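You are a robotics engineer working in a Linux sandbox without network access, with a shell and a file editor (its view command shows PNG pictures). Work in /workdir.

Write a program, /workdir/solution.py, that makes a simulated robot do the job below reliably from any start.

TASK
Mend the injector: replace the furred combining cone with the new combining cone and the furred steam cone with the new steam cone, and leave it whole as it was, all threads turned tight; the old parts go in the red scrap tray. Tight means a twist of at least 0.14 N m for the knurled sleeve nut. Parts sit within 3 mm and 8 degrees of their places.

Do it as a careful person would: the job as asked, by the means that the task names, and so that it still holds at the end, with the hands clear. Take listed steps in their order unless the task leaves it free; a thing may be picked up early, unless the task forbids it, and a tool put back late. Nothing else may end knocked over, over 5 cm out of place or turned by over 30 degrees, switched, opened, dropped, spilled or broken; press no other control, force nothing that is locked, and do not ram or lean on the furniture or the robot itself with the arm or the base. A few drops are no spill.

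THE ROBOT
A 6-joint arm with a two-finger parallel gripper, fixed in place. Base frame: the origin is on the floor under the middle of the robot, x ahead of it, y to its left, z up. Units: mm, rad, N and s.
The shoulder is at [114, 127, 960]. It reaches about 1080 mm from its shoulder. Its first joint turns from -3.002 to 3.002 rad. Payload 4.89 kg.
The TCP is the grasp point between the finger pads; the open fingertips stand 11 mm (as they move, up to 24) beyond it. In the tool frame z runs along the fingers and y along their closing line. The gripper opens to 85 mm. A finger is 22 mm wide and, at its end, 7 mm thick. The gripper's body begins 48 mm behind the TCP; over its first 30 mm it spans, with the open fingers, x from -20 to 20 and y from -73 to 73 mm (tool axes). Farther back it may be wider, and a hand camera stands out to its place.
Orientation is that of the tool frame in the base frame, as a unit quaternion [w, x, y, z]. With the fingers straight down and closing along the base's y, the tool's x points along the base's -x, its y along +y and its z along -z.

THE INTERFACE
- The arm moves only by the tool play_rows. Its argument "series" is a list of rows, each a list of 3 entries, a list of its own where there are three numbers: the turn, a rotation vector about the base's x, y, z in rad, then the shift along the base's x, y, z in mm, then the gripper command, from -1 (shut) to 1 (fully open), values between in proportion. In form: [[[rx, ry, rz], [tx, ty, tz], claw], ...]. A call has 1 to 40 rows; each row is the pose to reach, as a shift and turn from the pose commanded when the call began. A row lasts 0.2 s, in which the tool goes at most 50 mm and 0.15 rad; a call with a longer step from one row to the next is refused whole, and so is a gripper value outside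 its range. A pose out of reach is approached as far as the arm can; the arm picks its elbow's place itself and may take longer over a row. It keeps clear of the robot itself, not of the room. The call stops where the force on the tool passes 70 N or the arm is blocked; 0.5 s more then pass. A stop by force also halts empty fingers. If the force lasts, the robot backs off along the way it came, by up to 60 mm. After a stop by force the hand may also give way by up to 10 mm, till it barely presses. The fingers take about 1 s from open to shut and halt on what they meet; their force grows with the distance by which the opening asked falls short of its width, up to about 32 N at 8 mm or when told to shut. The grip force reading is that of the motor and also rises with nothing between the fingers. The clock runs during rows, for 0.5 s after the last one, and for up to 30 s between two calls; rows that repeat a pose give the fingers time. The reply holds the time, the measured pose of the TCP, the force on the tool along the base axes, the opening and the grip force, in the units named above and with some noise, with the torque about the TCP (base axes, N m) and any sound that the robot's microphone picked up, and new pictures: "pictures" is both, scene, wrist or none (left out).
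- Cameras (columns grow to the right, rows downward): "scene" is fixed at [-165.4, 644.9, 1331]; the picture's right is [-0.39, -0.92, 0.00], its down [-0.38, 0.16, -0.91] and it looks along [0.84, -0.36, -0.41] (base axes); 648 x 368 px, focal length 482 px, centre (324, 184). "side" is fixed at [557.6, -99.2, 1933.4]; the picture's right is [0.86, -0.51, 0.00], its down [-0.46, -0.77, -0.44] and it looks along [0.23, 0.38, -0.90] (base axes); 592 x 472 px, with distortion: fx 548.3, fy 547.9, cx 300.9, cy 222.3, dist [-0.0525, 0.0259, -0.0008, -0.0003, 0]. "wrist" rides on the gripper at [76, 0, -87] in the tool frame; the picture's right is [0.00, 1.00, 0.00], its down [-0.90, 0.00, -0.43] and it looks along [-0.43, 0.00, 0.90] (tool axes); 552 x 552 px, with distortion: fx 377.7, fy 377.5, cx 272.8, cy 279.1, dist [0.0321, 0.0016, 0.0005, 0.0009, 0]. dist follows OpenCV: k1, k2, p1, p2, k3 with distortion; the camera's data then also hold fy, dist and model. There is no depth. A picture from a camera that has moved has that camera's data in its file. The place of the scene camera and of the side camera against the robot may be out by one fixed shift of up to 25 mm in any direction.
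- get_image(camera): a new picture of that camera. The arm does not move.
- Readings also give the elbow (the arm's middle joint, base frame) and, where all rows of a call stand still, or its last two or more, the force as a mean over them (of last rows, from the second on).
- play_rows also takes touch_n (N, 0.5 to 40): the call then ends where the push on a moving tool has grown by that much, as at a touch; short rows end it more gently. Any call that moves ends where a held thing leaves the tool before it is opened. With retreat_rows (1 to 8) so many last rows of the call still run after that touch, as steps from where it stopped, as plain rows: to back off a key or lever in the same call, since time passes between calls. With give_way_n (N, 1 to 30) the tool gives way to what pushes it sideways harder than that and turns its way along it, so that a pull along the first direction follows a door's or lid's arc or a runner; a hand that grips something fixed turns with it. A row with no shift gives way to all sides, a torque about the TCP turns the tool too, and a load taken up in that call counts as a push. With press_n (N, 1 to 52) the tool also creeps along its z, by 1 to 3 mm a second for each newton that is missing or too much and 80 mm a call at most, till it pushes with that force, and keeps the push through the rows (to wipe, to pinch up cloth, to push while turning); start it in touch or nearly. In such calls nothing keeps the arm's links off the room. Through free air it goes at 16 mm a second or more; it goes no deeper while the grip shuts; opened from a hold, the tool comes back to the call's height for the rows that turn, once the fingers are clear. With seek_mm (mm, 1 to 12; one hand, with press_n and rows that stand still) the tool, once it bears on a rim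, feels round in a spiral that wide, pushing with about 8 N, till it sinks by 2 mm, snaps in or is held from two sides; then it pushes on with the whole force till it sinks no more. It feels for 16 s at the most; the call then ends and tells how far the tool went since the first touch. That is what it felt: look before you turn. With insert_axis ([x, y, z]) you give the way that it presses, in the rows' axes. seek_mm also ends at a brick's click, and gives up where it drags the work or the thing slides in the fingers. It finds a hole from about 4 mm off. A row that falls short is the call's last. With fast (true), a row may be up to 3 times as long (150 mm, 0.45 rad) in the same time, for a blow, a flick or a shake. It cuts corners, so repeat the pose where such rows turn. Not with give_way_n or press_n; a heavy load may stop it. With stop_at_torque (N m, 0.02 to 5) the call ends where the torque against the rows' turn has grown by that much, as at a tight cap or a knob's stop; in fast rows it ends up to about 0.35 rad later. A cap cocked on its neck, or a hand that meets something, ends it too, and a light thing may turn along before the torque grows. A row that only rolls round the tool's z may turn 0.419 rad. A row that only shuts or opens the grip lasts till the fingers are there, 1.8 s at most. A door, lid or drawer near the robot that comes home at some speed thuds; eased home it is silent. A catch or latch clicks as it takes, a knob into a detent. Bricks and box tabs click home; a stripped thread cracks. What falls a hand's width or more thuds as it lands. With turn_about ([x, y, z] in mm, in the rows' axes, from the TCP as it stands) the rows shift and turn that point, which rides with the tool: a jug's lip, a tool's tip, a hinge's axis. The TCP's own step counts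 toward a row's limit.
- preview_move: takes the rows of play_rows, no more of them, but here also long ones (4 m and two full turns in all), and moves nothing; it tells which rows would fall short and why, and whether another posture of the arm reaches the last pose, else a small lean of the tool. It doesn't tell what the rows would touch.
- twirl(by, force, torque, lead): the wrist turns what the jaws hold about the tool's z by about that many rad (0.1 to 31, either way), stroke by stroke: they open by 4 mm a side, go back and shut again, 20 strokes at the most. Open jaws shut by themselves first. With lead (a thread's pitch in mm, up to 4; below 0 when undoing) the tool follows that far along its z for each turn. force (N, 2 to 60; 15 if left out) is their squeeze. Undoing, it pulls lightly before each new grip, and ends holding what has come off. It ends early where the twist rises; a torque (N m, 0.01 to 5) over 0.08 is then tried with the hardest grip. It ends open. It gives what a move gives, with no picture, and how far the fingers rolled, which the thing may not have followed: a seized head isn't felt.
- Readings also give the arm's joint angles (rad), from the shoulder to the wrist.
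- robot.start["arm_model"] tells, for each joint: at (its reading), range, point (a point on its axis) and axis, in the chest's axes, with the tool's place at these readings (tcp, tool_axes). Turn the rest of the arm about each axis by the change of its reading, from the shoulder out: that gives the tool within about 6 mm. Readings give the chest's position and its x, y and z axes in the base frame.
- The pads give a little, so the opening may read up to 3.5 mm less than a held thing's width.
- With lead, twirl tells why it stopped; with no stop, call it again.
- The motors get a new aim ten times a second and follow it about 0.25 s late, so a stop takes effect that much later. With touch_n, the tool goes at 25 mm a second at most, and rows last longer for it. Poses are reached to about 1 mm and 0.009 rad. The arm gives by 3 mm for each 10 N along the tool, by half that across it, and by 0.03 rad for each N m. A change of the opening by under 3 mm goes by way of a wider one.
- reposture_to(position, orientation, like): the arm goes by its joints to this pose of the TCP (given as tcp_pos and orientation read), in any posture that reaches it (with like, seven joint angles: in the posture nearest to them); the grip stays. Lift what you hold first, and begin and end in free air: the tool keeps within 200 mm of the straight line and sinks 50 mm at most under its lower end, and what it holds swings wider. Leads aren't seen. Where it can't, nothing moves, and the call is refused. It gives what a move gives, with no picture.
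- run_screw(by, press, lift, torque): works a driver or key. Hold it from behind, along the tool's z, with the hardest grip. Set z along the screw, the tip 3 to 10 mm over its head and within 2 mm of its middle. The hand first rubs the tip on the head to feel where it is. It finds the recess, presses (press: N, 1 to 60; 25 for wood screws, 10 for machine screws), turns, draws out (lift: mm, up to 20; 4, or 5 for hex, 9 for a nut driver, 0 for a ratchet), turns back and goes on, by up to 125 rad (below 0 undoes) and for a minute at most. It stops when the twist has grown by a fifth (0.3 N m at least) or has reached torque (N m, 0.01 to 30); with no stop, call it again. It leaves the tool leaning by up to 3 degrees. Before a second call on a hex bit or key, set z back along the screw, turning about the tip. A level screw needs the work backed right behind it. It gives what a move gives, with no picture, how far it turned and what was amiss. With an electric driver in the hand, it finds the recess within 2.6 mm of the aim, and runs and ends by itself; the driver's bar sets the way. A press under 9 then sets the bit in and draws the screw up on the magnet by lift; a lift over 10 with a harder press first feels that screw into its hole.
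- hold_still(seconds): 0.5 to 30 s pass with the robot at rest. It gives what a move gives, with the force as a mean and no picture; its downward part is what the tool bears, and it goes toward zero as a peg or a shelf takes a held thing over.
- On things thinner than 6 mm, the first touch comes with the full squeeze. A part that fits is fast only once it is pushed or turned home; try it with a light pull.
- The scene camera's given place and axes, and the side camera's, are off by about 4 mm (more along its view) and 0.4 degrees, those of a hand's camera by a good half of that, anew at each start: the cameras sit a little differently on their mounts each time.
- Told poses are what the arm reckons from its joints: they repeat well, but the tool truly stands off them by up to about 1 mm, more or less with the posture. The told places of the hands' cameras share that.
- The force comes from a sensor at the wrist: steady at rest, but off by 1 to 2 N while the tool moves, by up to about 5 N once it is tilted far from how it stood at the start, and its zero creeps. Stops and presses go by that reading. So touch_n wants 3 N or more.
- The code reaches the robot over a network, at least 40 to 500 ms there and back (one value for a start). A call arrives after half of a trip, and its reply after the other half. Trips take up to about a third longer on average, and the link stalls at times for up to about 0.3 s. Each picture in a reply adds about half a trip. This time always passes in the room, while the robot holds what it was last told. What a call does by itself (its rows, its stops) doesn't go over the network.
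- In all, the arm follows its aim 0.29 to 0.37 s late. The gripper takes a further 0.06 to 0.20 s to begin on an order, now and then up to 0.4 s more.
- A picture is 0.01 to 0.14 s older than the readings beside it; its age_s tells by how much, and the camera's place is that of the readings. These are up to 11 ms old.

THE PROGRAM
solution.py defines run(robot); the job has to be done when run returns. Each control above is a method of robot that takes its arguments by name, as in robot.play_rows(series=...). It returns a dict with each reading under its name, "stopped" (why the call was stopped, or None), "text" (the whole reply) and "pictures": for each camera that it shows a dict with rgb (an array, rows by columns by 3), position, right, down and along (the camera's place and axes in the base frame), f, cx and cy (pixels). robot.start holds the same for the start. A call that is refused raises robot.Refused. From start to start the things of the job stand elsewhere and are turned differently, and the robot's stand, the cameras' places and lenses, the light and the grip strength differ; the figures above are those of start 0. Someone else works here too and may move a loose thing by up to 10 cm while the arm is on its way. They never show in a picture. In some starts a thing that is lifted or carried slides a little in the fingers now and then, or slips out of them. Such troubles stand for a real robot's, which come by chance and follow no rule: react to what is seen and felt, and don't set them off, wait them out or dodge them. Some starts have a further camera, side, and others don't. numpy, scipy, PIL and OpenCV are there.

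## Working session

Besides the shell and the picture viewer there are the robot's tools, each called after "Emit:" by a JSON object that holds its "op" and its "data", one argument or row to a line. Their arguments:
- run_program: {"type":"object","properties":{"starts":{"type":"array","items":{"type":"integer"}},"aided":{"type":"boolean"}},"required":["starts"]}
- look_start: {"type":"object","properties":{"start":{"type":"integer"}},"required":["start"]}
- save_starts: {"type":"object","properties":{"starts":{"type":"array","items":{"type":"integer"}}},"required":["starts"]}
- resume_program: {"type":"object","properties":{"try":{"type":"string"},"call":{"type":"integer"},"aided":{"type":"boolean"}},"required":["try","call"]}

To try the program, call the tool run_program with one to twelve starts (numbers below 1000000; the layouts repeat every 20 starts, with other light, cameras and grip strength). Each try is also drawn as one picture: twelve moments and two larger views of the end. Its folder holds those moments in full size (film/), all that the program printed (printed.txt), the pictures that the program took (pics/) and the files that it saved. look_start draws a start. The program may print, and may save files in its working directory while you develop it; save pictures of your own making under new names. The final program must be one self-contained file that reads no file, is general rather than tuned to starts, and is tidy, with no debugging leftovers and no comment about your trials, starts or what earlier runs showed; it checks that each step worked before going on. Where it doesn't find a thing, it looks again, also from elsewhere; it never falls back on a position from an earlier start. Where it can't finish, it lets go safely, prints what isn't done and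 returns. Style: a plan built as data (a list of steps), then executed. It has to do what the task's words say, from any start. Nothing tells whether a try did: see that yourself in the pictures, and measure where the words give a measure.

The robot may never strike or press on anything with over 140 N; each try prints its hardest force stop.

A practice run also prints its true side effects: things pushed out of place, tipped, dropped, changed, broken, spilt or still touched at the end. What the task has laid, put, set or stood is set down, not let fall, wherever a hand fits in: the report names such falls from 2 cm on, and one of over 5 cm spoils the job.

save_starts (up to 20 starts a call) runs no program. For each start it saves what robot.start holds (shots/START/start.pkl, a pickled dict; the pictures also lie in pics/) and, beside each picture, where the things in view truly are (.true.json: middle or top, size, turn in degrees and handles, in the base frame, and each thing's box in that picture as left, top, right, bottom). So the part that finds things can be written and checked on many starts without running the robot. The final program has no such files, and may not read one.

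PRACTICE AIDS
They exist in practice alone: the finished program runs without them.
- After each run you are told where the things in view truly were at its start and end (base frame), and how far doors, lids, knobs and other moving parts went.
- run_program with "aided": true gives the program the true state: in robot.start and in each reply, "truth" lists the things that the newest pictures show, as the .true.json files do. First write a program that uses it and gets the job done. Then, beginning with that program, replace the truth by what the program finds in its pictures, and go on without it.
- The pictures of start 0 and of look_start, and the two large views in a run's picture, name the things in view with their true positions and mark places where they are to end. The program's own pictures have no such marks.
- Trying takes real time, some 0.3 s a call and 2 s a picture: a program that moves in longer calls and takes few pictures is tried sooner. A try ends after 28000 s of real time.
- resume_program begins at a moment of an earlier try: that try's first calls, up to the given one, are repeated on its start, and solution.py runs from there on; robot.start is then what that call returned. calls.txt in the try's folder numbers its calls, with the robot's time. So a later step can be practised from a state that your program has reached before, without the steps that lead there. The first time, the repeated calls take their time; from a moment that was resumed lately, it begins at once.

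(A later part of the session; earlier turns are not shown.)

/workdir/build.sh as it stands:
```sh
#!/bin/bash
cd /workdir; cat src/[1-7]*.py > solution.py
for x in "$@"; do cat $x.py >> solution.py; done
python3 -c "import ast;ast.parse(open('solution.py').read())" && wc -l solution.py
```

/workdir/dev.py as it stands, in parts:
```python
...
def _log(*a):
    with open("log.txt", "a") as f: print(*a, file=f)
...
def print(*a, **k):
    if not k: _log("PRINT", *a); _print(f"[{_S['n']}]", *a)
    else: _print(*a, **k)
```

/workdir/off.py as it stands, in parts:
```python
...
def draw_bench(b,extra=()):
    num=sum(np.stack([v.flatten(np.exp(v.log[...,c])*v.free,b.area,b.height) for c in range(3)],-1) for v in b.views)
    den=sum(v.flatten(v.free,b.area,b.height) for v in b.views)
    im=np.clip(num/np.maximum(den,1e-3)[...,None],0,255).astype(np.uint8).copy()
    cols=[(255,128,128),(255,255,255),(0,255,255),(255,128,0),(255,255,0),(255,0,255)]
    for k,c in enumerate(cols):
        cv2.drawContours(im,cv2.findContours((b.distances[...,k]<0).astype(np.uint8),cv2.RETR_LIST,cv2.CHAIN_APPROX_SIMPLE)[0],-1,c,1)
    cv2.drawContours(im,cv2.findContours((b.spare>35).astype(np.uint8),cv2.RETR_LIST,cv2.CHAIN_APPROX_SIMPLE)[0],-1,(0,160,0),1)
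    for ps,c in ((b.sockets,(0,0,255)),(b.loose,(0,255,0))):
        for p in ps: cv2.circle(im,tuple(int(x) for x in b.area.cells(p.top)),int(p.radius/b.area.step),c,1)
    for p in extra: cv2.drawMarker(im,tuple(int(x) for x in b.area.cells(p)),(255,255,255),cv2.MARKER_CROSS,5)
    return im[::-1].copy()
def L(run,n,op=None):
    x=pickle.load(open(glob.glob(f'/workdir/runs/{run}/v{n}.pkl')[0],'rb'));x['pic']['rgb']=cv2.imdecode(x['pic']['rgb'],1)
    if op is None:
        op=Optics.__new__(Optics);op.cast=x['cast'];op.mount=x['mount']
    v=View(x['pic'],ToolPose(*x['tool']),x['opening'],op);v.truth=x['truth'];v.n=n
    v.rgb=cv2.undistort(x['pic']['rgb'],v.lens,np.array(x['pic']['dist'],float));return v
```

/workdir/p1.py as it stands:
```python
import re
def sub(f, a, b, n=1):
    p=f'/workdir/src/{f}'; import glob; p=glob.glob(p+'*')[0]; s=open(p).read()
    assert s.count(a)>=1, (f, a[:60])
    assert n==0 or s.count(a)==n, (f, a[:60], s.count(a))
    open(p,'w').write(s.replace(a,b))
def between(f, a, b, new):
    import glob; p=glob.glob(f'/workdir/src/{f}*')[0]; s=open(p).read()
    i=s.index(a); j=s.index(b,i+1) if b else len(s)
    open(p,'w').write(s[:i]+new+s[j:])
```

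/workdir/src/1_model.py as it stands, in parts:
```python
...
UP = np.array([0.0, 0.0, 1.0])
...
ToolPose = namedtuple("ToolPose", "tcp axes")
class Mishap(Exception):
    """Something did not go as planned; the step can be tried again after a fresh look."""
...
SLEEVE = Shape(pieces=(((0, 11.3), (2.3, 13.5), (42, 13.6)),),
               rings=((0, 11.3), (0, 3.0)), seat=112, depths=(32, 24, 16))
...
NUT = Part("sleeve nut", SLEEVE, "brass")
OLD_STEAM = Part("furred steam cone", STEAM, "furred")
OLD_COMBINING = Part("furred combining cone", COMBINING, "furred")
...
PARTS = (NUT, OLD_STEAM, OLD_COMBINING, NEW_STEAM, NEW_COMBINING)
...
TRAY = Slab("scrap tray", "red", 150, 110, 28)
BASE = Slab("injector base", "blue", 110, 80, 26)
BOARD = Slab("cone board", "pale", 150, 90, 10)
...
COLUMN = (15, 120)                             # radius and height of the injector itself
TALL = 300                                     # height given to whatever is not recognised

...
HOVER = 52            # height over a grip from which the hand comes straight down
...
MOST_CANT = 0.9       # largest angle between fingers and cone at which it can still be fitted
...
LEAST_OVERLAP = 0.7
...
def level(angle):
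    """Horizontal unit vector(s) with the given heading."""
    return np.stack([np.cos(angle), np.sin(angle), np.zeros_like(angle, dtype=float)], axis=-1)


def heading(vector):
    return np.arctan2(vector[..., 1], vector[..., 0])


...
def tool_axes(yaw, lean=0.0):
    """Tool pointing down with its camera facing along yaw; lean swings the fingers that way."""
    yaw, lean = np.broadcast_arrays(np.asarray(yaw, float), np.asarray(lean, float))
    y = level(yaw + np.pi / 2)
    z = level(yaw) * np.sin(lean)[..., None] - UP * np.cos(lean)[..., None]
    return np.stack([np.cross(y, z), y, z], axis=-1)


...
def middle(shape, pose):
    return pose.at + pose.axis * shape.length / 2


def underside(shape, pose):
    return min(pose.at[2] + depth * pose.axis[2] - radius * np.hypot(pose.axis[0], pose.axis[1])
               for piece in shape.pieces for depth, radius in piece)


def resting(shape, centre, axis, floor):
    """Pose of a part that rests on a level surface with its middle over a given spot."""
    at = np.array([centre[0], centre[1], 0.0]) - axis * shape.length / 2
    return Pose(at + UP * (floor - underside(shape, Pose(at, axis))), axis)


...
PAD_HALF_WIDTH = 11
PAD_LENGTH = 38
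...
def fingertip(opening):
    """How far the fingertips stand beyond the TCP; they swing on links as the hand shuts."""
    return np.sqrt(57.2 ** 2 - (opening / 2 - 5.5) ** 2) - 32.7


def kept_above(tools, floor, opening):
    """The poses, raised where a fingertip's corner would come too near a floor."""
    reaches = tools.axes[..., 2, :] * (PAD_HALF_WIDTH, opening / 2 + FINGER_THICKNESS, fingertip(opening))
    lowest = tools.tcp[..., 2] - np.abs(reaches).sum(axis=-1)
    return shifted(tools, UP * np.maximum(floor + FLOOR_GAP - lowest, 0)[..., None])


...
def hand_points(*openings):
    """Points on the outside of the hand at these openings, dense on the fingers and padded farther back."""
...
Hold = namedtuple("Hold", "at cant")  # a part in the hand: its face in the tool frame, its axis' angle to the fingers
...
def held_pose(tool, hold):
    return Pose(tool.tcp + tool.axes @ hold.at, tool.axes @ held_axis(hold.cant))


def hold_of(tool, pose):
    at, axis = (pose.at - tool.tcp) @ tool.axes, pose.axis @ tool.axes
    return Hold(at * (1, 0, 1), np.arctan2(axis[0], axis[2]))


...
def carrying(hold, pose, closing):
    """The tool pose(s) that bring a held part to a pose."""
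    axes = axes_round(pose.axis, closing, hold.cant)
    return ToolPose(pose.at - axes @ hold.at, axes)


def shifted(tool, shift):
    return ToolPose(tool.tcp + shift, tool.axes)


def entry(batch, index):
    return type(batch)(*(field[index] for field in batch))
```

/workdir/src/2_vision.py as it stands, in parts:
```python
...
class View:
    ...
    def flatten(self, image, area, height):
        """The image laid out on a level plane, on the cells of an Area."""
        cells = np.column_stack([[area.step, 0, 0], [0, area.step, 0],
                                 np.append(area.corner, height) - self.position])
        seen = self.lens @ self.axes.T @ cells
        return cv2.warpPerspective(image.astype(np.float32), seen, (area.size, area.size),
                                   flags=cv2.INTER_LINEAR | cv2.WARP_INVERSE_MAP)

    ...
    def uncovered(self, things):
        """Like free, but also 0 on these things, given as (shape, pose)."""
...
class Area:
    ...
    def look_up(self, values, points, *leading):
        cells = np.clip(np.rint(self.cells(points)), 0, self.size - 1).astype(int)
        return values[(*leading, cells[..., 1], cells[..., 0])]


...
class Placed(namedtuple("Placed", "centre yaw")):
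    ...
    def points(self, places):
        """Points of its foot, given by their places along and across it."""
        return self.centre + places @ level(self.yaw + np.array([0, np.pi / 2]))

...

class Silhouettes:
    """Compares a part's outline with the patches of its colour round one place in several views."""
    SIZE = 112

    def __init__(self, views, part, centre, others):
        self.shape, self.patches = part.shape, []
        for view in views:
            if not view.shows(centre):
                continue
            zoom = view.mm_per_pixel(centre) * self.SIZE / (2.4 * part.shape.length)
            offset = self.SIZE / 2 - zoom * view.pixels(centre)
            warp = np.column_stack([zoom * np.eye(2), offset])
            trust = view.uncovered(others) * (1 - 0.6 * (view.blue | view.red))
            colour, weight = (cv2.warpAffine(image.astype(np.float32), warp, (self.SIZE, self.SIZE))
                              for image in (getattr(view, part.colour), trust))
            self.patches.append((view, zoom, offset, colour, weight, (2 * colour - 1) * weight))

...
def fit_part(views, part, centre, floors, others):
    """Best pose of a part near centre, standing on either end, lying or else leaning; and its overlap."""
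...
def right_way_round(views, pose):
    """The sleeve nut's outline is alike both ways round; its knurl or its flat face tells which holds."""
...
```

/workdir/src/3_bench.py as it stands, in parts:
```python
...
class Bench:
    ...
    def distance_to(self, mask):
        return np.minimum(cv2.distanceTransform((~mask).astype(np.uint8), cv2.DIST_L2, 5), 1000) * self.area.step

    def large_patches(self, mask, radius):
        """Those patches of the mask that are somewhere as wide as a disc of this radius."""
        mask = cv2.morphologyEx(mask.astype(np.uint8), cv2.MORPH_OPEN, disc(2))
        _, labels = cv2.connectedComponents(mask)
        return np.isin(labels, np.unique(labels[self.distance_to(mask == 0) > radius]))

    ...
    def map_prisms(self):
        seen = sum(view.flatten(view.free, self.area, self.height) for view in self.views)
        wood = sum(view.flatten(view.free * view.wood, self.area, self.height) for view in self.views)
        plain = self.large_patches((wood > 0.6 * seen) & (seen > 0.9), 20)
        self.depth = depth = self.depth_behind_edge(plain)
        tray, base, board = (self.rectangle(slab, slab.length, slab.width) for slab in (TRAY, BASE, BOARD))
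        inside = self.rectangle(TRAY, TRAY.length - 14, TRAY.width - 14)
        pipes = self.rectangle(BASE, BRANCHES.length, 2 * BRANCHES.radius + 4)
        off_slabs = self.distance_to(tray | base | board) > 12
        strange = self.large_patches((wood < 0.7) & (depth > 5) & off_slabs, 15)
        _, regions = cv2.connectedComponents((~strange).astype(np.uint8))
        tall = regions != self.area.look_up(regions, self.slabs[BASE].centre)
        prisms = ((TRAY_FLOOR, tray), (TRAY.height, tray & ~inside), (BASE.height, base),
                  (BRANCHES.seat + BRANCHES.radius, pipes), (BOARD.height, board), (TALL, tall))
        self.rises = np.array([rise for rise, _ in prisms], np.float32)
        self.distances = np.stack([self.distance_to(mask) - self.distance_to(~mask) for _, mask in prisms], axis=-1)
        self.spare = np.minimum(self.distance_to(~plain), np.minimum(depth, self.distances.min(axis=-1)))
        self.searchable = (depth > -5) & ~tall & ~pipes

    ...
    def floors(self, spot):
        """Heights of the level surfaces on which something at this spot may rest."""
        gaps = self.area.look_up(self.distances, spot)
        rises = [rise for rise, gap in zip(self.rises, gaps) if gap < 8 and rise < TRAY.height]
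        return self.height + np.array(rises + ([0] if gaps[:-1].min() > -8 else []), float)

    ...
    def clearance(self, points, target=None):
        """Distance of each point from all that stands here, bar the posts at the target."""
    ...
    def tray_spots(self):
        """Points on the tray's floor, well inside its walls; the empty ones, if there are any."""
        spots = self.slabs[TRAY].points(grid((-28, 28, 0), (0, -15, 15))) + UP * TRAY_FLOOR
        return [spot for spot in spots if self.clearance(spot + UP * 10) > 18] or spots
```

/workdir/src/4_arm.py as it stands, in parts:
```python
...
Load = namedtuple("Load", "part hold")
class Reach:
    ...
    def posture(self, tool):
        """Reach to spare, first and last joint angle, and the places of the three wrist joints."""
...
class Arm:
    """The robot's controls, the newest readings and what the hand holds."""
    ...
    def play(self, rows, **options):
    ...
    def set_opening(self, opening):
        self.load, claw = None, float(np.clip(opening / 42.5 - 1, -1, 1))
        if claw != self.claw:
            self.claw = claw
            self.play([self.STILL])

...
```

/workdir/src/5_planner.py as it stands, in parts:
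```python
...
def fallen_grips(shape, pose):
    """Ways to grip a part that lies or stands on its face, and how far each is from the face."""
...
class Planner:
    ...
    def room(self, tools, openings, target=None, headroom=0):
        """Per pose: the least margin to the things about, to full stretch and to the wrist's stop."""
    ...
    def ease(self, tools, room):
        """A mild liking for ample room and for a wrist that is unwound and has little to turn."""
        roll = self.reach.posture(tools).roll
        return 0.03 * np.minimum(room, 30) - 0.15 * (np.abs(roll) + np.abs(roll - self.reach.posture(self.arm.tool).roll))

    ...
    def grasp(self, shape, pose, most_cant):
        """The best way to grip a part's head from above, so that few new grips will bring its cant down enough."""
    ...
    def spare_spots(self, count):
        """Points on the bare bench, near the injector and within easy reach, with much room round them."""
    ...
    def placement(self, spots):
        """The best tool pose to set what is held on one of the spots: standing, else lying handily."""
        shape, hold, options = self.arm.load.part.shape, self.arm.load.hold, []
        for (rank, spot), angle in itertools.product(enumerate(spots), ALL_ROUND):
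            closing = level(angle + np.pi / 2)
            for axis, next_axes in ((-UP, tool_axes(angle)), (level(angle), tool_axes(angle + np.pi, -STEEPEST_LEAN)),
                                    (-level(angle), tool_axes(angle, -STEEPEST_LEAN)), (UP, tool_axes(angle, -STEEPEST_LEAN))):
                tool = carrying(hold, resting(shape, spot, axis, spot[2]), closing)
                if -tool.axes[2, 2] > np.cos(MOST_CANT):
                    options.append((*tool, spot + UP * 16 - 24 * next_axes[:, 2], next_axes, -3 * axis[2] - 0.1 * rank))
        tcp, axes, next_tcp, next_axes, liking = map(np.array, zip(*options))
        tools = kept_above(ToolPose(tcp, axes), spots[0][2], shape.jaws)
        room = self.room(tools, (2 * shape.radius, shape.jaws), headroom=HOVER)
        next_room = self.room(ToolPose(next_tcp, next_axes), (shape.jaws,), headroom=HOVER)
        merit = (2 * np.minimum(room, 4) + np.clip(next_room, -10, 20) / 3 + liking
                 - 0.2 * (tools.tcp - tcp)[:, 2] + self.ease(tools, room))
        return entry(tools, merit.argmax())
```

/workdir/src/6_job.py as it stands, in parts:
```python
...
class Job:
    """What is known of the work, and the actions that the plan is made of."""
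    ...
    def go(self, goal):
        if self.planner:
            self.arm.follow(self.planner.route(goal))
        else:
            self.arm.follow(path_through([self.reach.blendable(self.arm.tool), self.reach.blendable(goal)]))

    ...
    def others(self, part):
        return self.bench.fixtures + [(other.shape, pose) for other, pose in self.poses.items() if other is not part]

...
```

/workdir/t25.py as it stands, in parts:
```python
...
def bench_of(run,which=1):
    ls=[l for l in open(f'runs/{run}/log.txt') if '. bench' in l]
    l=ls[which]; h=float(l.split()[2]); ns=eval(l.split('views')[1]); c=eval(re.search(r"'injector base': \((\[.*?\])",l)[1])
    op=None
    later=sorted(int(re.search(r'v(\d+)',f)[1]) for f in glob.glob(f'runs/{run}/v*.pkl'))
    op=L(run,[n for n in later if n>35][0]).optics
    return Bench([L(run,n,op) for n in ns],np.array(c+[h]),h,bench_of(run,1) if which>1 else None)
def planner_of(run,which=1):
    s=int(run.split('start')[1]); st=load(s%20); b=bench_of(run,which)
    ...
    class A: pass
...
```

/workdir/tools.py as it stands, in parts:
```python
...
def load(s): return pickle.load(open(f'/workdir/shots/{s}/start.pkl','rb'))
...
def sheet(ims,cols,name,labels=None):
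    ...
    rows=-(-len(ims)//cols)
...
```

View /workdir/viz/a.png

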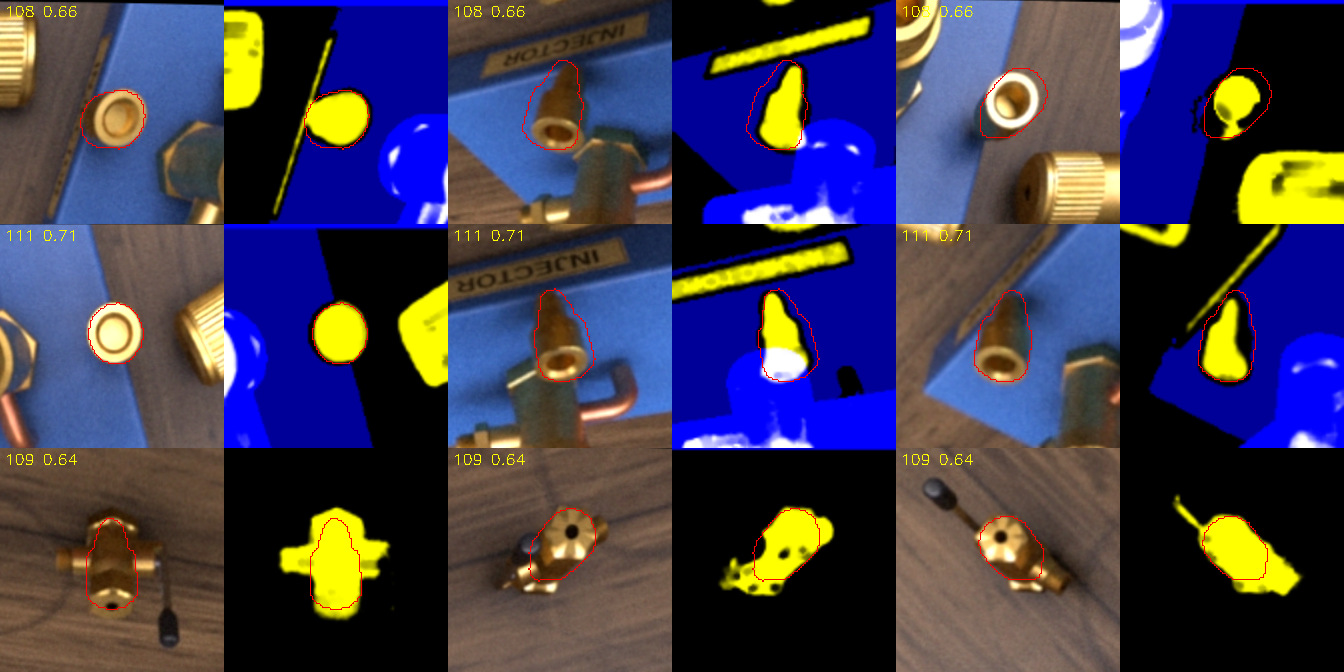

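```bash
cd /workdir && python3 - <<'E'
from p1 import *
f='2' if 'class Silhouettes' in open('src/2_vision.py').read() else '1'
sub(f,'''            trust = view.uncovered(others) * (1 - 0.6 * (view.blue | view.red))
''','''            trust = view.uncovered(others) * np.where(view.wood, 1, 0.35 + 0.65 * getattr(view, part.colour))
''')
E
cat > t33.py <<'E'
from off import *
from t25 import *
import sys
cases=pickle.load(open('cases2.pkl','rb'))
P={p.name:p for p in PARTS}; B={}
res={}
for k in range(int(sys.argv[1]),len(cases),2):
    if 116<k<142 or k>153: continue
    run,ns,name,spot,t=cases[k]
    b=B[run]=B.get(run) or bench_of(run,1)
    vs=[L(run,n) for n in ns]; part=P[name]
    near=np.linalg.norm(np.array(t['centre'])-spot)<30
    pose,ov=fit_part(vs,part,spot,b.floors(spot),b.fixtures)
    riv=max(fit_part(vs,r,spot,b.floors(spot),b.fixtures)[1] for r in PARTS if r.colour==part.colour and r is not part)
    err=np.linalg.norm(middle(part.shape,pose)-t['centre']) if near else 0
    tilt=np.degrees(np.arccos(-pose.axis[2]))
    if not near or ov<0.82 or ov-riv<0.1 or err>2.5 or (part is not NUT and abs(tilt-t['tilt'])>12): print(k,name,'TRUE' if near else 'false','err %.1f ov %.2f riv %.2f tilt %d/%d'%(err,ov,riv,tilt,t['tilt']))
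E
(python3 t33.py 0 > /tmp/a0 & python3 t33.py 1 > /tmp/a1; wait); cat /tmp/a0 /tmp/a1 | sort -n
```

```text
0 new combining cone false err 0.0 ov 0.69 riv 0.91 tilt 180/0
40 new combining cone false err 0.0 ov 0.69 riv 0.87 tilt 180/0
52 sleeve nut false err 0.0 ov 0.45 riv 0.58 tilt 0/0
53 sleeve nut false err 0.0 ov 0.41 riv 0.64 tilt 90/0
54 sleeve nut false err 0.0 ov 0.41 riv 0.63 tilt 90/0
67 sleeve nut false err 0.0 ov 0.42 riv 0.63 tilt 0/90
68 sleeve nut false err 0.0 ov 0.42 riv 0.62 tilt 0/90
69 sleeve nut false err 0.0 ov 0.41 riv 0.64 tilt 0/90
70 sleeve nut false err 0.0 ov 0.41 riv 0.64 tilt 0/90
71 sleeve nut false err 0.0 ov 0.42 riv 0.63 tilt 0/90
74 sleeve nut false err 0.0 ov 0.45 riv 0.61 tilt 0/90
77 sleeve nut false err 0.0 ov 0.45 riv 0.61 tilt 0/90
80 sleeve nut false err 0.0 ov 0.45 riv 0.59 tilt 0/90
86 sleeve nut false err 0.0 ov 0.63 riv 0.00 tilt 172/0
89 sleeve nut false err 0.0 ov 0.48 riv 0.58 tilt 90/90
90 sleeve nut false err 0.0 ov 0.46 riv 0.58 tilt 0/90
91 sleeve nut false err 0.0 ov 0.49 riv 0.58 tilt 90/90
92 sleeve nut false err 0.0 ov 0.46 riv 0.58 tilt 0/90
93 new combining cone false err 0.0 ov 0.66 riv 0.85 tilt 180/0
96 furred steam cone TRUE err 3.0 ov 0.89 riv 0.70 tilt 90/90
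97 furred steam cone TRUE err 2.7 ov 0.87 riv 0.72 tilt 90/90
101 furred steam cone TRUE err 2.5 ov 0.91 riv 0.78 tilt 90/90
105 sleeve nut TRUE err 2.6 ov 0.88 riv 0.52 tilt 90/90
108 new combining cone TRUE err 1.3 ov 0.71 riv 0.73 tilt 0/0
109 new combining cone false err 0.0 ov 0.65 riv 0.53 tilt 0/0
110 new combining cone TRUE err 1.3 ov 0.72 riv 0.75 tilt 0/0
111 new combining cone TRUE err 1.1 ov 0.77 riv 0.69 tilt 0/0
147 furred steam cone TRUE err 0.7 ov 0.81 riv 0.69 tilt 90/92
```

```bash
cd /workdir && python3 - <<'E'
from p1 import *
between('6','''        fits = {rival:''','''        if part is NUT:''','''        floors, others = self.bench.floors(spot), self.others(part)
        pose, overlap = fit_part(views, part, spot, floors, others)
        rivals = [rival for rival in PARTS if rival.colour == part.colour and rival not in (part, *self.poses, *self.stack)]
        least = LEAST_OVERLAP - 0.1 * (floors.max() >= self.bench.height + BASE.height)  # brass mirrors the blue base
        if overlap < max([least] + [fit_part(views, rival, spot, floors, others)[1] for rival in rivals]):
            return None
''')
E
cat > t36.py <<'E'
from off import *
from t25 import *
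import sys
cases=pickle.load(open('cases2.pkl','rb'))
P={p.name:p for p in PARTS}; B={}
for k in map(int,sys.argv[1:]):
    run,ns,name,spot,t=cases[k]
    p=B[run]=B.get(run) or planner_of(run,1); b=p.bench
    vs=[L(run,n) for n in ns]; part=P[name]
    pose,ov=fit_part(vs,part,spot,b.floors(spot),b.fixtures)
    if part is NUT: pose=right_way_round(vs,pose)
    most={NUT:.06,OLD_STEAM:np.pi,OLD_COMBINING:np.pi}.get(part,MOST_CANT)
    print(k,name,pose.at,pose.axis)
    for i in range(4):
        t0=time.process_time()
        try: g=p.grasp(part.shape,pose,most)
        except Mishap as m: print('   ',m); break
        h=hold_of(g,pose); r=p.room(ToolPose(g.tcp[None],g.axes[None]),(2*part.shape.radius,part.shape.jaws),middle(part.shape,pose),HOVER)
        print('   grasp',g.tcp,'z',g.axes[:,2],'roll %.2f'%g.axes[2,1],'hold',h.at,'cant %.2f'%h.cant,'room',r,'%.1fs'%(time.process_time()-t0))
        if abs(h.cant)<=most and part.colour=='brass': break
        p.arm.load=Load(part,h); t0=time.process_time(); goal=p.placement(p.spare_spots(24) if part.colour=='brass' else b.tray_spots()); pose=held_pose(goal,h)
        print('   put',pose.at,pose.axis,'fall %.1f'%(underside(part.shape,pose)-b.height),'%.1fs'%(time.process_time()-t0))
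        if part.colour!='brass': break
        pose=resting(part.shape,middle(part.shape,pose),pose.axis,b.height)
E
python3 t36.py 151 75 105 106 96 108 147 57
```

```text
151 sleeve nut [538.94 555.21 859.59] [0. 0. 1.]
   grasp [532.22 561.93 889.85] z [ 0.51 -0.51 -0.7 ] roll 0.00 hold [-15.09  -0.    27.89] cant 2.34 room [17.07] 0.2s
   put [534.78 609.52 859.59] [ 0. -0.  1.] fall 0.0 0.6s
   grasp [528.06 602.81 898.25] z [ 0.51  0.51 -0.7 ] roll 0.00 hold [21.11  0.   33.75] cant -2.34 room [24.86] 0.2s
   put [465.28 639.34 875.9 ] [-0.5   0.87  0.  ] fall 2.7 0.7s
   grasp [467.92 634.75 888.75] z [-0.36  0.62 -0.7 ] roll 0.00 hold [-7.47  0.   14.64] cant 0.77 room [13.77] 0.1s
   put [486.78 665.52 901.59] [ 0.  0. -1.] fall 0.0 0.7s
   grasp [486.78 665.52 893.51] z [ 0.  0. -1.] roll 0.00 hold [ 0.    0.   -8.08] cant -0.00 room [27.3] 0.3s
75 sleeve nut [749.77 687.48 873.14] [ 0.88 -0.47  0.  ]
    there is no room for the fingers
105 sleeve nut [663.14 454.63 873.97] [ 0.2   0.98 -0.  ]
   grasp [662.09 449.44 889.53] z [ 0.14  0.7  -0.7 ] roll 0.00 hold [-7.47  0.   14.64] cant 0.77 room [13.77] 0.1s
   put [677.85 462.35 902.37] [ 0. -0. -1.] fall 0.0 0.7s
   grasp [677.85 462.35 894.3 ] z [ 0.  0. -1.] roll 0.00 hold [ 0.    0.   -8.08] cant 0.00 room [29.17] 0.3s
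106 sleeve nut [655.43 469.02 873.97] [-1.   -0.07  0.  ]
   grasp [634.76 467.47 890.6 ] z [-0.2  -0.01 -0.98] roll 0.00 hold [-23.62   0.    12.18] cant 1.37 room [6.29] 0.1s
   put [667.35 444.16 873.97] [ 0.5   0.87 -0.  ] fall 0.0 0.5s
   grasp [664.7  439.58 889.53] z [ 0.36  0.62 -0.7 ] roll 0.00 hold [-7.47 -0.   14.64] cant 0.77 room [13.77] 0.1s
   put [677.85 462.35 902.37] [ 0. -0. -1.] fall 0.0 0.7s
   grasp [677.85 462.35 894.3 ] z [ 0.  0. -1.] roll 0.00 hold [ 0.    0.   -8.08] cant 0.00 room [29.17] 0.3s
96 furred steam cone [502.17 628.96 866.46] [0.2  0.98 0.  ]
   grasp [503.34 634.68 888.65] z [ 0.08  0.38 -0.92] roll 0.00 hold [14.02 -0.   18.16] cant -1.17 room [-4.2] 0.1s
   put [448.2  587.18 870.46] [ 0.97  0.26 -0.  ] fall 4.0 0.2s
108 new combining cone [636.72 546.04 914.37] [ 0.  0. -1.]
   grasp [633.14 543.97 927.48] z [ 0.15  0.08 -0.99] roll 0.00 hold [-1.86 -0.   13.62] cant 0.17 room [9.32] 0.3s
147 furred steam cone [508.21 752.03 869.59] [ 0.63 -0.77  0.  ]
   grasp [509.16 750.86 889.41] z [ 0.  0. -1.] roll 0.00 hold [ 1.5  -0.   19.82] cant -1.57 room [3.97] 0.1s
   put [488.38 762.5  869.59] [ 0.87  0.5  -0.  ] fall 4.0 0.2s
57 sleeve nut [631.58 634.74 873.36] [0.91 0.41 0.  ]
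   grasp [636.16 636.78 890.68] z [ 0.36  0.16 -0.92] roll 0.00 hold [11.36 -0.   14.  ] cant -1.17 room [13.76] 0.1s
   put [620.19 575.09 873.36] [ 0.71 -0.71 -0.  ] fall 0.0 0.5s
   grasp [616.44 578.84 888.92] z [ 0.51 -0.51 -0.7 ] roll 0.00 hold [-7.47 -0.   14.64] cant 0.77 room [13.77] 0.1s
   put [571.04 584.24 901.76] [-0. -0. -1.] fall 0.0 0.7s
   grasp [571.04 584.24 893.69] z [ 0.  0. -1.] roll 0.00 hold [ 0.    0.   -8.08] cant 0.00 room [18.87] 0.3s
```

```bash
cd /workdir && cat > t37.py <<'E'
from off import *
from t25 import *
cases=pickle.load(open('cases2.pkl','rb'))
run,ns,name,spot,t=cases[75]
p=planner_of(run,1); b=p.bench
vs=[L(run,n) for n in ns]
pose,ov=fit_part(vs,NUT,spot,b.floors(spot),b.fixtures); pose=right_way_round(vs,pose)
tools,_=fallen_grips(SLEEVE,pose)
slack=p.reach.posture(shifted(tools,UP*HOVER)).slack
hand=hand_points(27,35); pts=tools.tcp[:,None]+hand@tools.axes.transpose(0,2,1)
cl=b.clearance(pts,middle(SLEEVE,pose)).min(1); room=p.room(tools,(27,35),middle(SLEEVE,pose),HOVER)
for i in np.argsort(-room)[:8]: print(tools.axes[i,:,2],'roll %.2f slack %.0f clear %.0f room %.0f'%(tools.axes[i,2,1],slack[i],cl[i],room[i]))
print('max slack',slack.max(),'max clear',cl.max())
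im=draw_bench(b,[middle(SLEEVE,pose)])
sheet([im[20:572,60:612],vs[1].rgb],2,'a')
E
python3 t37.py
```

```text
[ 0.76 -0.1  -0.64] roll 0.39 slack 42 clear -13 room -16
[ 0.65  0.02 -0.76] roll 0.39 slack 46 clear -13 room -16
[ 0.65  0.02 -0.76] roll -0.39 slack 46 clear -13 room -16
[ 0.76 -0.1  -0.64] roll -0.39 slack 42 clear -13 room -16
[ 0.76 -0.1  -0.64] roll 0.39 slack 40 clear -17 room -20
[ 0.76 -0.1  -0.64] roll -0.39 slack 40 clear -17 room -20
[ 0.65  0.02 -0.76] roll -0.39 slack 44 clear -17 room -20
[ 0.65  0.02 -0.76] roll 0.39 slack 44 clear -17 room -20
max slack 46.429800381342375 max clear -12.89069938659668
```

View /workdir/viz/a.png

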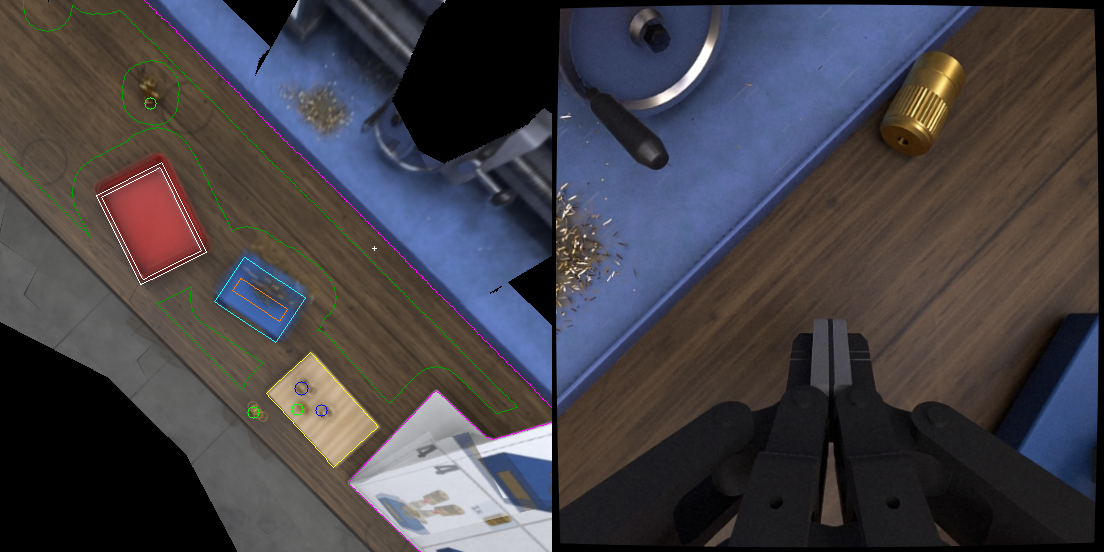

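```bash
cd /workdir && python3 - <<'E'
from p1 import *
sub('3','''        seen = sum(view.flatten(view.free, self.area, self.height) for view in self.views)
        wood = sum(view.flatten(view.free * view.wood, self.area, self.height) for view in self.views)
''','''        seen, wood, bluish = sum(np.array([view.flatten(view.free * mask, self.area, self.height)
                                           for mask in (1, view.wood, view.yellowness < -0.15)]) for view in self.views)
''')
sub('3','''        tall = regions != self.area.look_up(regions, self.slabs[BASE].centre)
''','''        beyond = regions != self.area.look_up(regions, self.slabs[BASE].centre)
        ledge = (self.distance_to(~beyond) < 40) & (self.distance_to(self.large_patches(bluish > 0.5 * seen, 12)) < 15)
''')
sub('3','(BOARD.height, board), (TALL, tall))','(BOARD.height, board), (LEDGE, beyond), (TALL, beyond & ~ledge))')
sub('3','(depth > -5) & ~tall & ~pipes','(depth > -5) & ~beyond & ~pipes')
sub('3','([0] if gaps[:-1].min() > -8 else [])','([0] if gaps[:-2].min() > -8 else [])')
sub('1','''TALL = 300 ''','''LEDGE = 30                                     # height of the rim of the lathe's blue chip tray
TALL = 300 ''')
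sub('5','''-3 * axis[2] - 0.1 * rank))''','''{-1: 3, 0: 0, 1: -10}[axis[2]] - 0.1 * rank))''')
s=open('off.py').read().replace("(255,255,0),(255,0,255)]","(255,255,0),(128,0,255),(255,0,255)]"); open('off.py','w').write(s)
E
python3 t36.py 151 75 && cat > t38.py <<'E'
from off import *
from t25 import *
ims=[];lab=[]
for run in ('017_start19','016_start10','016_start2','016_start8','017_start15','016_start13'):
    b=bench_of(run,1); ims.append(cv2.resize(draw_bench(b),(440,440),interpolation=cv2.INTER_AREA)); lab.append(run)
sheet(ims,3,'a',lab)
E
python3 t38.py
```

```text
151 sleeve nut [538.94 555.21 859.59] [0. 0. 1.]
   grasp [532.22 561.93 889.85] z [ 0.51 -0.51 -0.7 ] roll 0.00 hold [-15.09  -0.    27.89] cant 2.34 room [17.07] 0.2s
   put [534.78 609.52 859.59] [ 0. -0.  1.] fall 0.0 0.6s
   grasp [528.06 602.81 898.25] z [ 0.51  0.51 -0.7 ] roll 0.00 hold [21.11  0.   33.75] cant -2.34 room [24.86] 0.2s
   put [465.28 639.34 875.9 ] [-0.5   0.87  0.  ] fall 2.7 0.6s
   grasp [467.92 634.75 888.75] z [-0.36  0.62 -0.7 ] roll 0.00 hold [-7.47  0.   14.64] cant 0.77 room [13.77] 0.1s
   put [486.78 665.52 901.59] [ 0.  0. -1.] fall 0.0 0.6s
   grasp [486.78 665.52 893.51] z [ 0.  0. -1.] roll 0.00 hold [ 0.    0.   -8.08] cant -0.00 room [27.3] 0.2s
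75 sleeve nut [749.77 687.48 873.14] [ 0.88 -0.47  0.  ]
    there is no room for the fingers
```

View /workdir/viz/a.png

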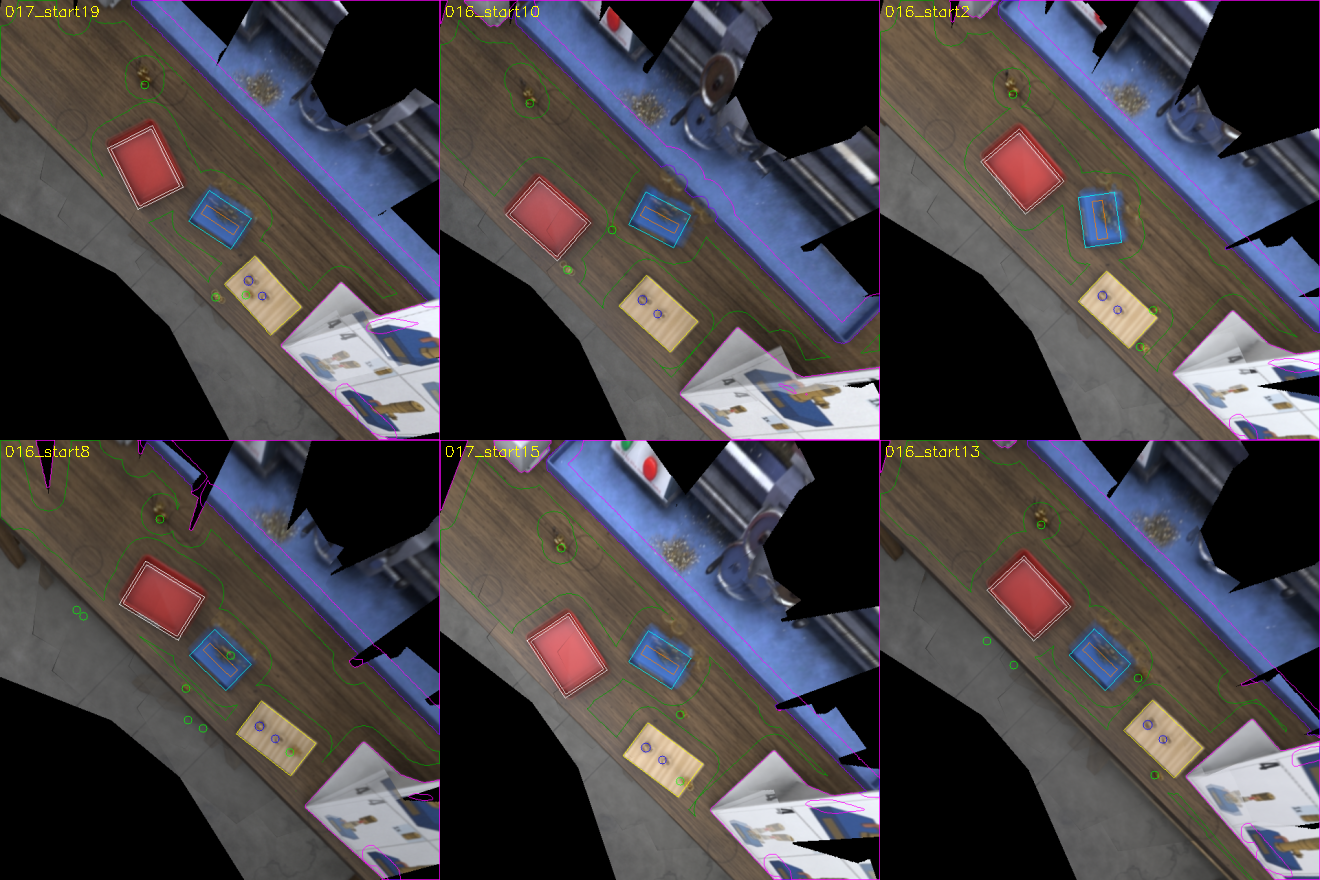

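```bash
cd /workdir && python3 - <<'E'
from p1 import *
sub('3','self.large_patches(bluish > 0.5 * seen, 12)','self.large_patches(bluish > np.maximum(0.7 * seen, 1.5), 12)')
E
cat > t38.py <<'E'
from off import *
from t25 import *
ims=[];lab=[]
for run in ('016_start8','016_start13','016_start10'):
    b=bench_of(run,1); im=draw_bench(b)
    cv2.drawContours(im,cv2.findContours((b.depth[::-1]>0).astype(np.uint8),cv2.RETR_LIST,cv2.CHAIN_APPROX_SIMPLE)[0],-1,(255,0,0),1)
    ims.append(cv2.resize(im,(440,440),interpolation=cv2.INTER_AREA)); lab.append(run)
for run in ('016_start8','016_start13','016_start10'):
    b=bench_of(run,1)
    seen=sum(v.flatten(v.free,b.area,b.height) for v in b.views); wood=sum(v.flatten(v.free*v.wood,b.area,b.height) for v in b.views)
    plain=b.large_patches((wood > 0.6 * seen) & (seen > 0.9), 20)
    im=(np.stack([wood/(seen+1e-3),wood/(seen+1e-3),plain],-1)*255).astype(np.uint8)[::-1]
    ims.append(cv2.resize(im,(440,440),interpolation=cv2.INTER_AREA)); lab.append(run)
sheet(ims,3,'a',lab)
p=planner_of('017_start51',1); h=Hold(np.array([-15.09,0,27.89]),2.34); spot=p.spare_spots(1)[0]
for ang in (0,):
  for ax in (level(ang),-level(ang),UP):
    t=carrying(h,resting(SLEEVE,spot,ax,spot[2]),level(ang+np.pi/2)); t=kept_above(ToolPose(t.tcp[None],t.axes[None]),spot[2],35)
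    print(ax,t.tcp-spot,t.axes[0,:,2],p.room(t,(27,35)))
E
python3 t38.py
```

```text
[1. 0. 0.] [[ 9.24  0.   25.84]] [-0.7  -0.    0.72] [-660.7]
[-1. -0. -0.] [[-9.24  0.   25.84]] [ 0.7   0.   -0.72] [-1.78]
[0. 0. 1.] [[ 9.54  0.   30.24]] [-0.72  0.   -0.7 ] [-36.6]
```

View /workdir/viz/a.png

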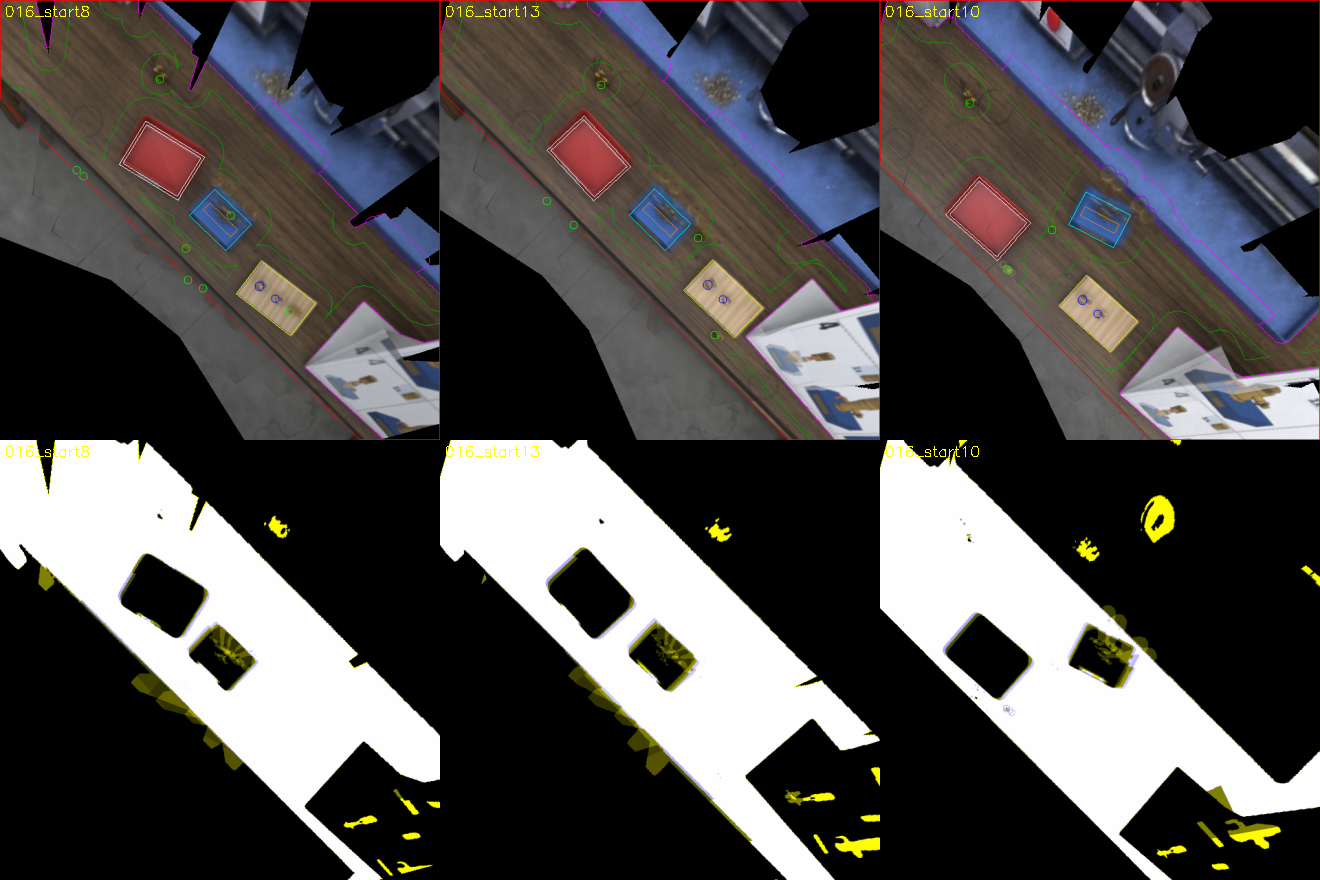

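```bash
cd /workdir && python3 - <<'E'
from p1 import *
sub('5','1: -10}','1: -20}')
E
python3 t36.py 151; python3 t37.py
```

```text
151 sleeve nut [538.94 555.21 859.59] [0. 0. 1.]
   grasp [532.22 561.93 889.85] z [ 0.51 -0.51 -0.7 ] roll 0.00 hold [-15.09  -0.    27.89] cant 2.34 room [17.07] 0.2s
   put [489.28 615.34 875.9 ] [-0.5   0.87  0.  ] fall 2.7 0.6s
   grasp [491.92 610.75 888.75] z [-0.36  0.62 -0.7 ] roll 0.00 hold [-7.47  0.   14.64] cant 0.77 room [13.77] 0.1s
   put [486.78 665.52 901.59] [ 0.  0. -1.] fall 0.0 0.6s
   grasp [486.78 665.52 893.51] z [ 0.  0. -1.] roll 0.00 hold [ 0.    0.   -8.08] cant -0.00 room [27.3] 0.2s
[ 0.65  0.02 -0.76] roll 0.39 slack 46 clear 2 room 2
[ 0.65  0.02 -0.76] roll -0.39 slack 46 clear 2 room 2
[ 0.18  0.34 -0.92] roll 0.39 slack 25 clear -2 room -2
[ 0.18  0.34 -0.92] roll -0.39 slack 25 clear -2 room -2
[ 0.51  0.13 -0.85] roll -0.39 slack 44 clear -2 room -2
[ 0.51  0.13 -0.85] roll 0.39 slack 44 clear -2 room -2
[ 0.65  0.02 -0.76] roll 0.39 slack 44 clear -2 room -2
[ 0.36  0.24 -0.9 ] roll -0.39 slack 36 clear -2 room -2
max slack 46.429800381342375 max clear 2.0999999046325684
```

```bash
cd /workdir && cat >> t37.py <<'E'
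shape=SLEEVE
along = (pose.at + np.arange(0.25, shape.head, 0.5)[:, None] * pose.axis - tools.tcp[:, None]) @ tools.axes
inside = fingertip(2 * shape.radius) - along[..., 2]
gripped = ((np.abs(along[..., 0]) < PAD_HALF_WIDTH) & (inside > 1) & (inside < PAD_LENGTH)).mean(axis=1)
print()
for i in np.argsort(-(room-100*(gripped<0.05)))[:14:2]: print(tools.axes[i,:,2],'roll %.2f slack %.0f clear %.0f room %.0f g %.2f'%(tools.axes[i,2,1],slack[i],cl[i],room[i],gripped[i]),hold_of(entry(tools,i),pose))
print([b.area.look_up(b.distances,pose.at+d*pose.axis)[-2:] for d in (0,21,42)])
E
python3 t37.py | tail -9
```

```text
[ 0.65  0.02 -0.76] roll 0.39 slack 46 clear 2 room 2 g 0.10 Hold(at=array([12.97,  0.  , 19.37]), cant=np.float64(-0.9707963267948965))
[ 0.18  0.34 -0.92] roll -0.39 slack 25 clear -2 room -2 g 0.36 Hold(at=array([-4.2 , -0.  , 21.17]), cant=np.float64(1.5707963267948966))
[ 0.18  0.34 -0.92] roll 0.39 slack 25 clear -2 room -2 g 0.36 Hold(at=array([ 4.2 ,  0.  , 21.17]), cant=np.float64(-1.5707963267948966))
[ 0.76 -0.1  -0.64] roll -0.39 slack 40 clear -2 room -2 g 0.10 Hold(at=array([-19.4 ,  -0.  ,  11.59]), cant=np.float64(0.7707963267948966))
[ 0.65  0.02 -0.76] roll -0.39 slack 44 clear -2 room -2 g 0.10 Hold(at=array([-21.64,  -0.  ,  13.44]), cant=np.float64(0.9707963267948966))
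[ 0.36  0.24 -0.9 ] roll 0.39 slack 36 clear -2 room -2 g 0.21 Hold(at=array([14.57,  0.  , 20.4 ]), cant=np.float64(-1.3707963267948966))
[ 0.18  0.34 -0.92] roll 0.39 slack 22 clear -3 room -3 g 0.52 Hold(at=array([14.7 ,  0.  , 21.17]), cant=np.float64(-1.5707963267948966))
[array([25.49, 65.39], dtype=float32), array([20.1 , 59.02], dtype=float32), array([12.89, 37.75], dtype=float32)]
```

```bash
cd /workdir && python3 t36.py 75; cat > fault2.py <<'E'


_lower = Job.lower
def _lo(self, goal, margin):
    F = _S.setdefault("fault", None)
    if F is None:
        rng = np.random.default_rng(int(self.arm.robot.start["pictures"]["scene"]["rgb"].astype(np.int64).sum()))
        F = _S["fault"] = {"rng": rng, "left": [PARTS[i] for i in rng.choice(5, 2, replace=False, p=[.3, .15, .15, .2, .2])]}
        _log("   . FAULTS", [p.name for p in F["left"]])
    load, rng = self.arm.load, F["rng"]
    if load.part in F["left"]:
        F["left"].remove(load.part)
        b = self.bench
        for _ in range(200):
            slab = [TRAY, BASE, BASE, BOARD][rng.integers(4)]
            if not b.slabs[slab]: continue
            spot = b.slabs[slab].points(rng.uniform(-0.62, 0.62, 2) * (slab.length, slab.width))
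            if b.area.look_up(b.depth, spot) < 70: continue
            tool = ToolPose(spot + UP * (slab.height + rng.uniform(75, 115)), tool_axes(heading(spot) + rng.uniform(-1.5, 1.5), rng.uniform(-0.5, 0.5)))
            if self.planner.room(ToolPose(tool.tcp[None] - UP * 22, tool.axes[None]), (40,), headroom=30)[0] > 8: break
        self.go(tool)
        self.arm.set_opening(load.part.shape.jaws); self.arm.set_opening(0); self.arm.load = load
        print("INJECTED DROP", load.part.name, slab.name, self.arm.tool.tcp.round())
        self.arm.play([Arm.STILL])
    return _lower(self, goal, margin)
Job.lower = _lo
E
./build.sh dev probe
```

```text
75 sleeve nut [749.77 687.48 873.14] [ 0.88 -0.47  0.  ]
    there is no room for the fingers
1567 solution.py
```

```bash
cd /workdir && python3 - <<'E'
from p1 import *
between('5','        merit = (np.minimum(room, 4.5) + 4','    def upright','''        usable = (room > -6) & (gripped > 0.25)
        if not usable.any():
            raise Mishap("there is no room for the fingers")
        merit = (np.minimum(room, 4.5) + np.minimum(room, 0) + 4 * np.minimum(gripped, 0.7) - 0.1 * off_centre
                 - 1.5 * cant - 0.5 * (cant > 0.05) - 4 * regrips - 8 * np.abs(tools.axes[:, 2, 1]) + self.ease(tools, room))
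        return entry(tools, np.where(usable, merit, -np.inf).argmax())

''')
E
python3 t36.py 75 96; ./build.sh dev probe
```

```text
75 sleeve nut [749.77 687.48 873.14] [ 0.88 -0.47  0.  ]
   grasp [749.06 677.29 892.18] z [ 0.18  0.34 -0.92] roll 0.39 hold [ 4.2   0.   21.17] cant -1.57 room [-1.5] 0.1s
   put [492.2  550.56 873.14] [0.97 0.26 0.  ] fall 0.0 0.4s
   grasp [487.08 549.19 888.69] z [ 0.69  0.19 -0.7 ] roll 0.00 hold [-7.47 -0.   14.64] cant 0.77 room [13.77] 0.1s
   put [512.48 556.   901.54] [ 0. -0. -1.] fall 0.0 0.6s
   grasp [512.48 556.   893.46] z [ 0.  0. -1.] roll 0.00 hold [ 0.    0.   -8.08] cant -0.00 room [22.49] 0.2s
96 furred steam cone [502.17 628.96 866.46] [0.2  0.98 0.  ]
   grasp [506.05 648.07 886.29] z [ 0.  0. -1.] roll 0.00 hold [19.5   0.   19.82] cant -1.57 room [-2.1] 0.1s
   put [448.2  587.18 870.46] [0.97 0.26 0.  ] fall 4.0 0.2s
1568 solution.py
```

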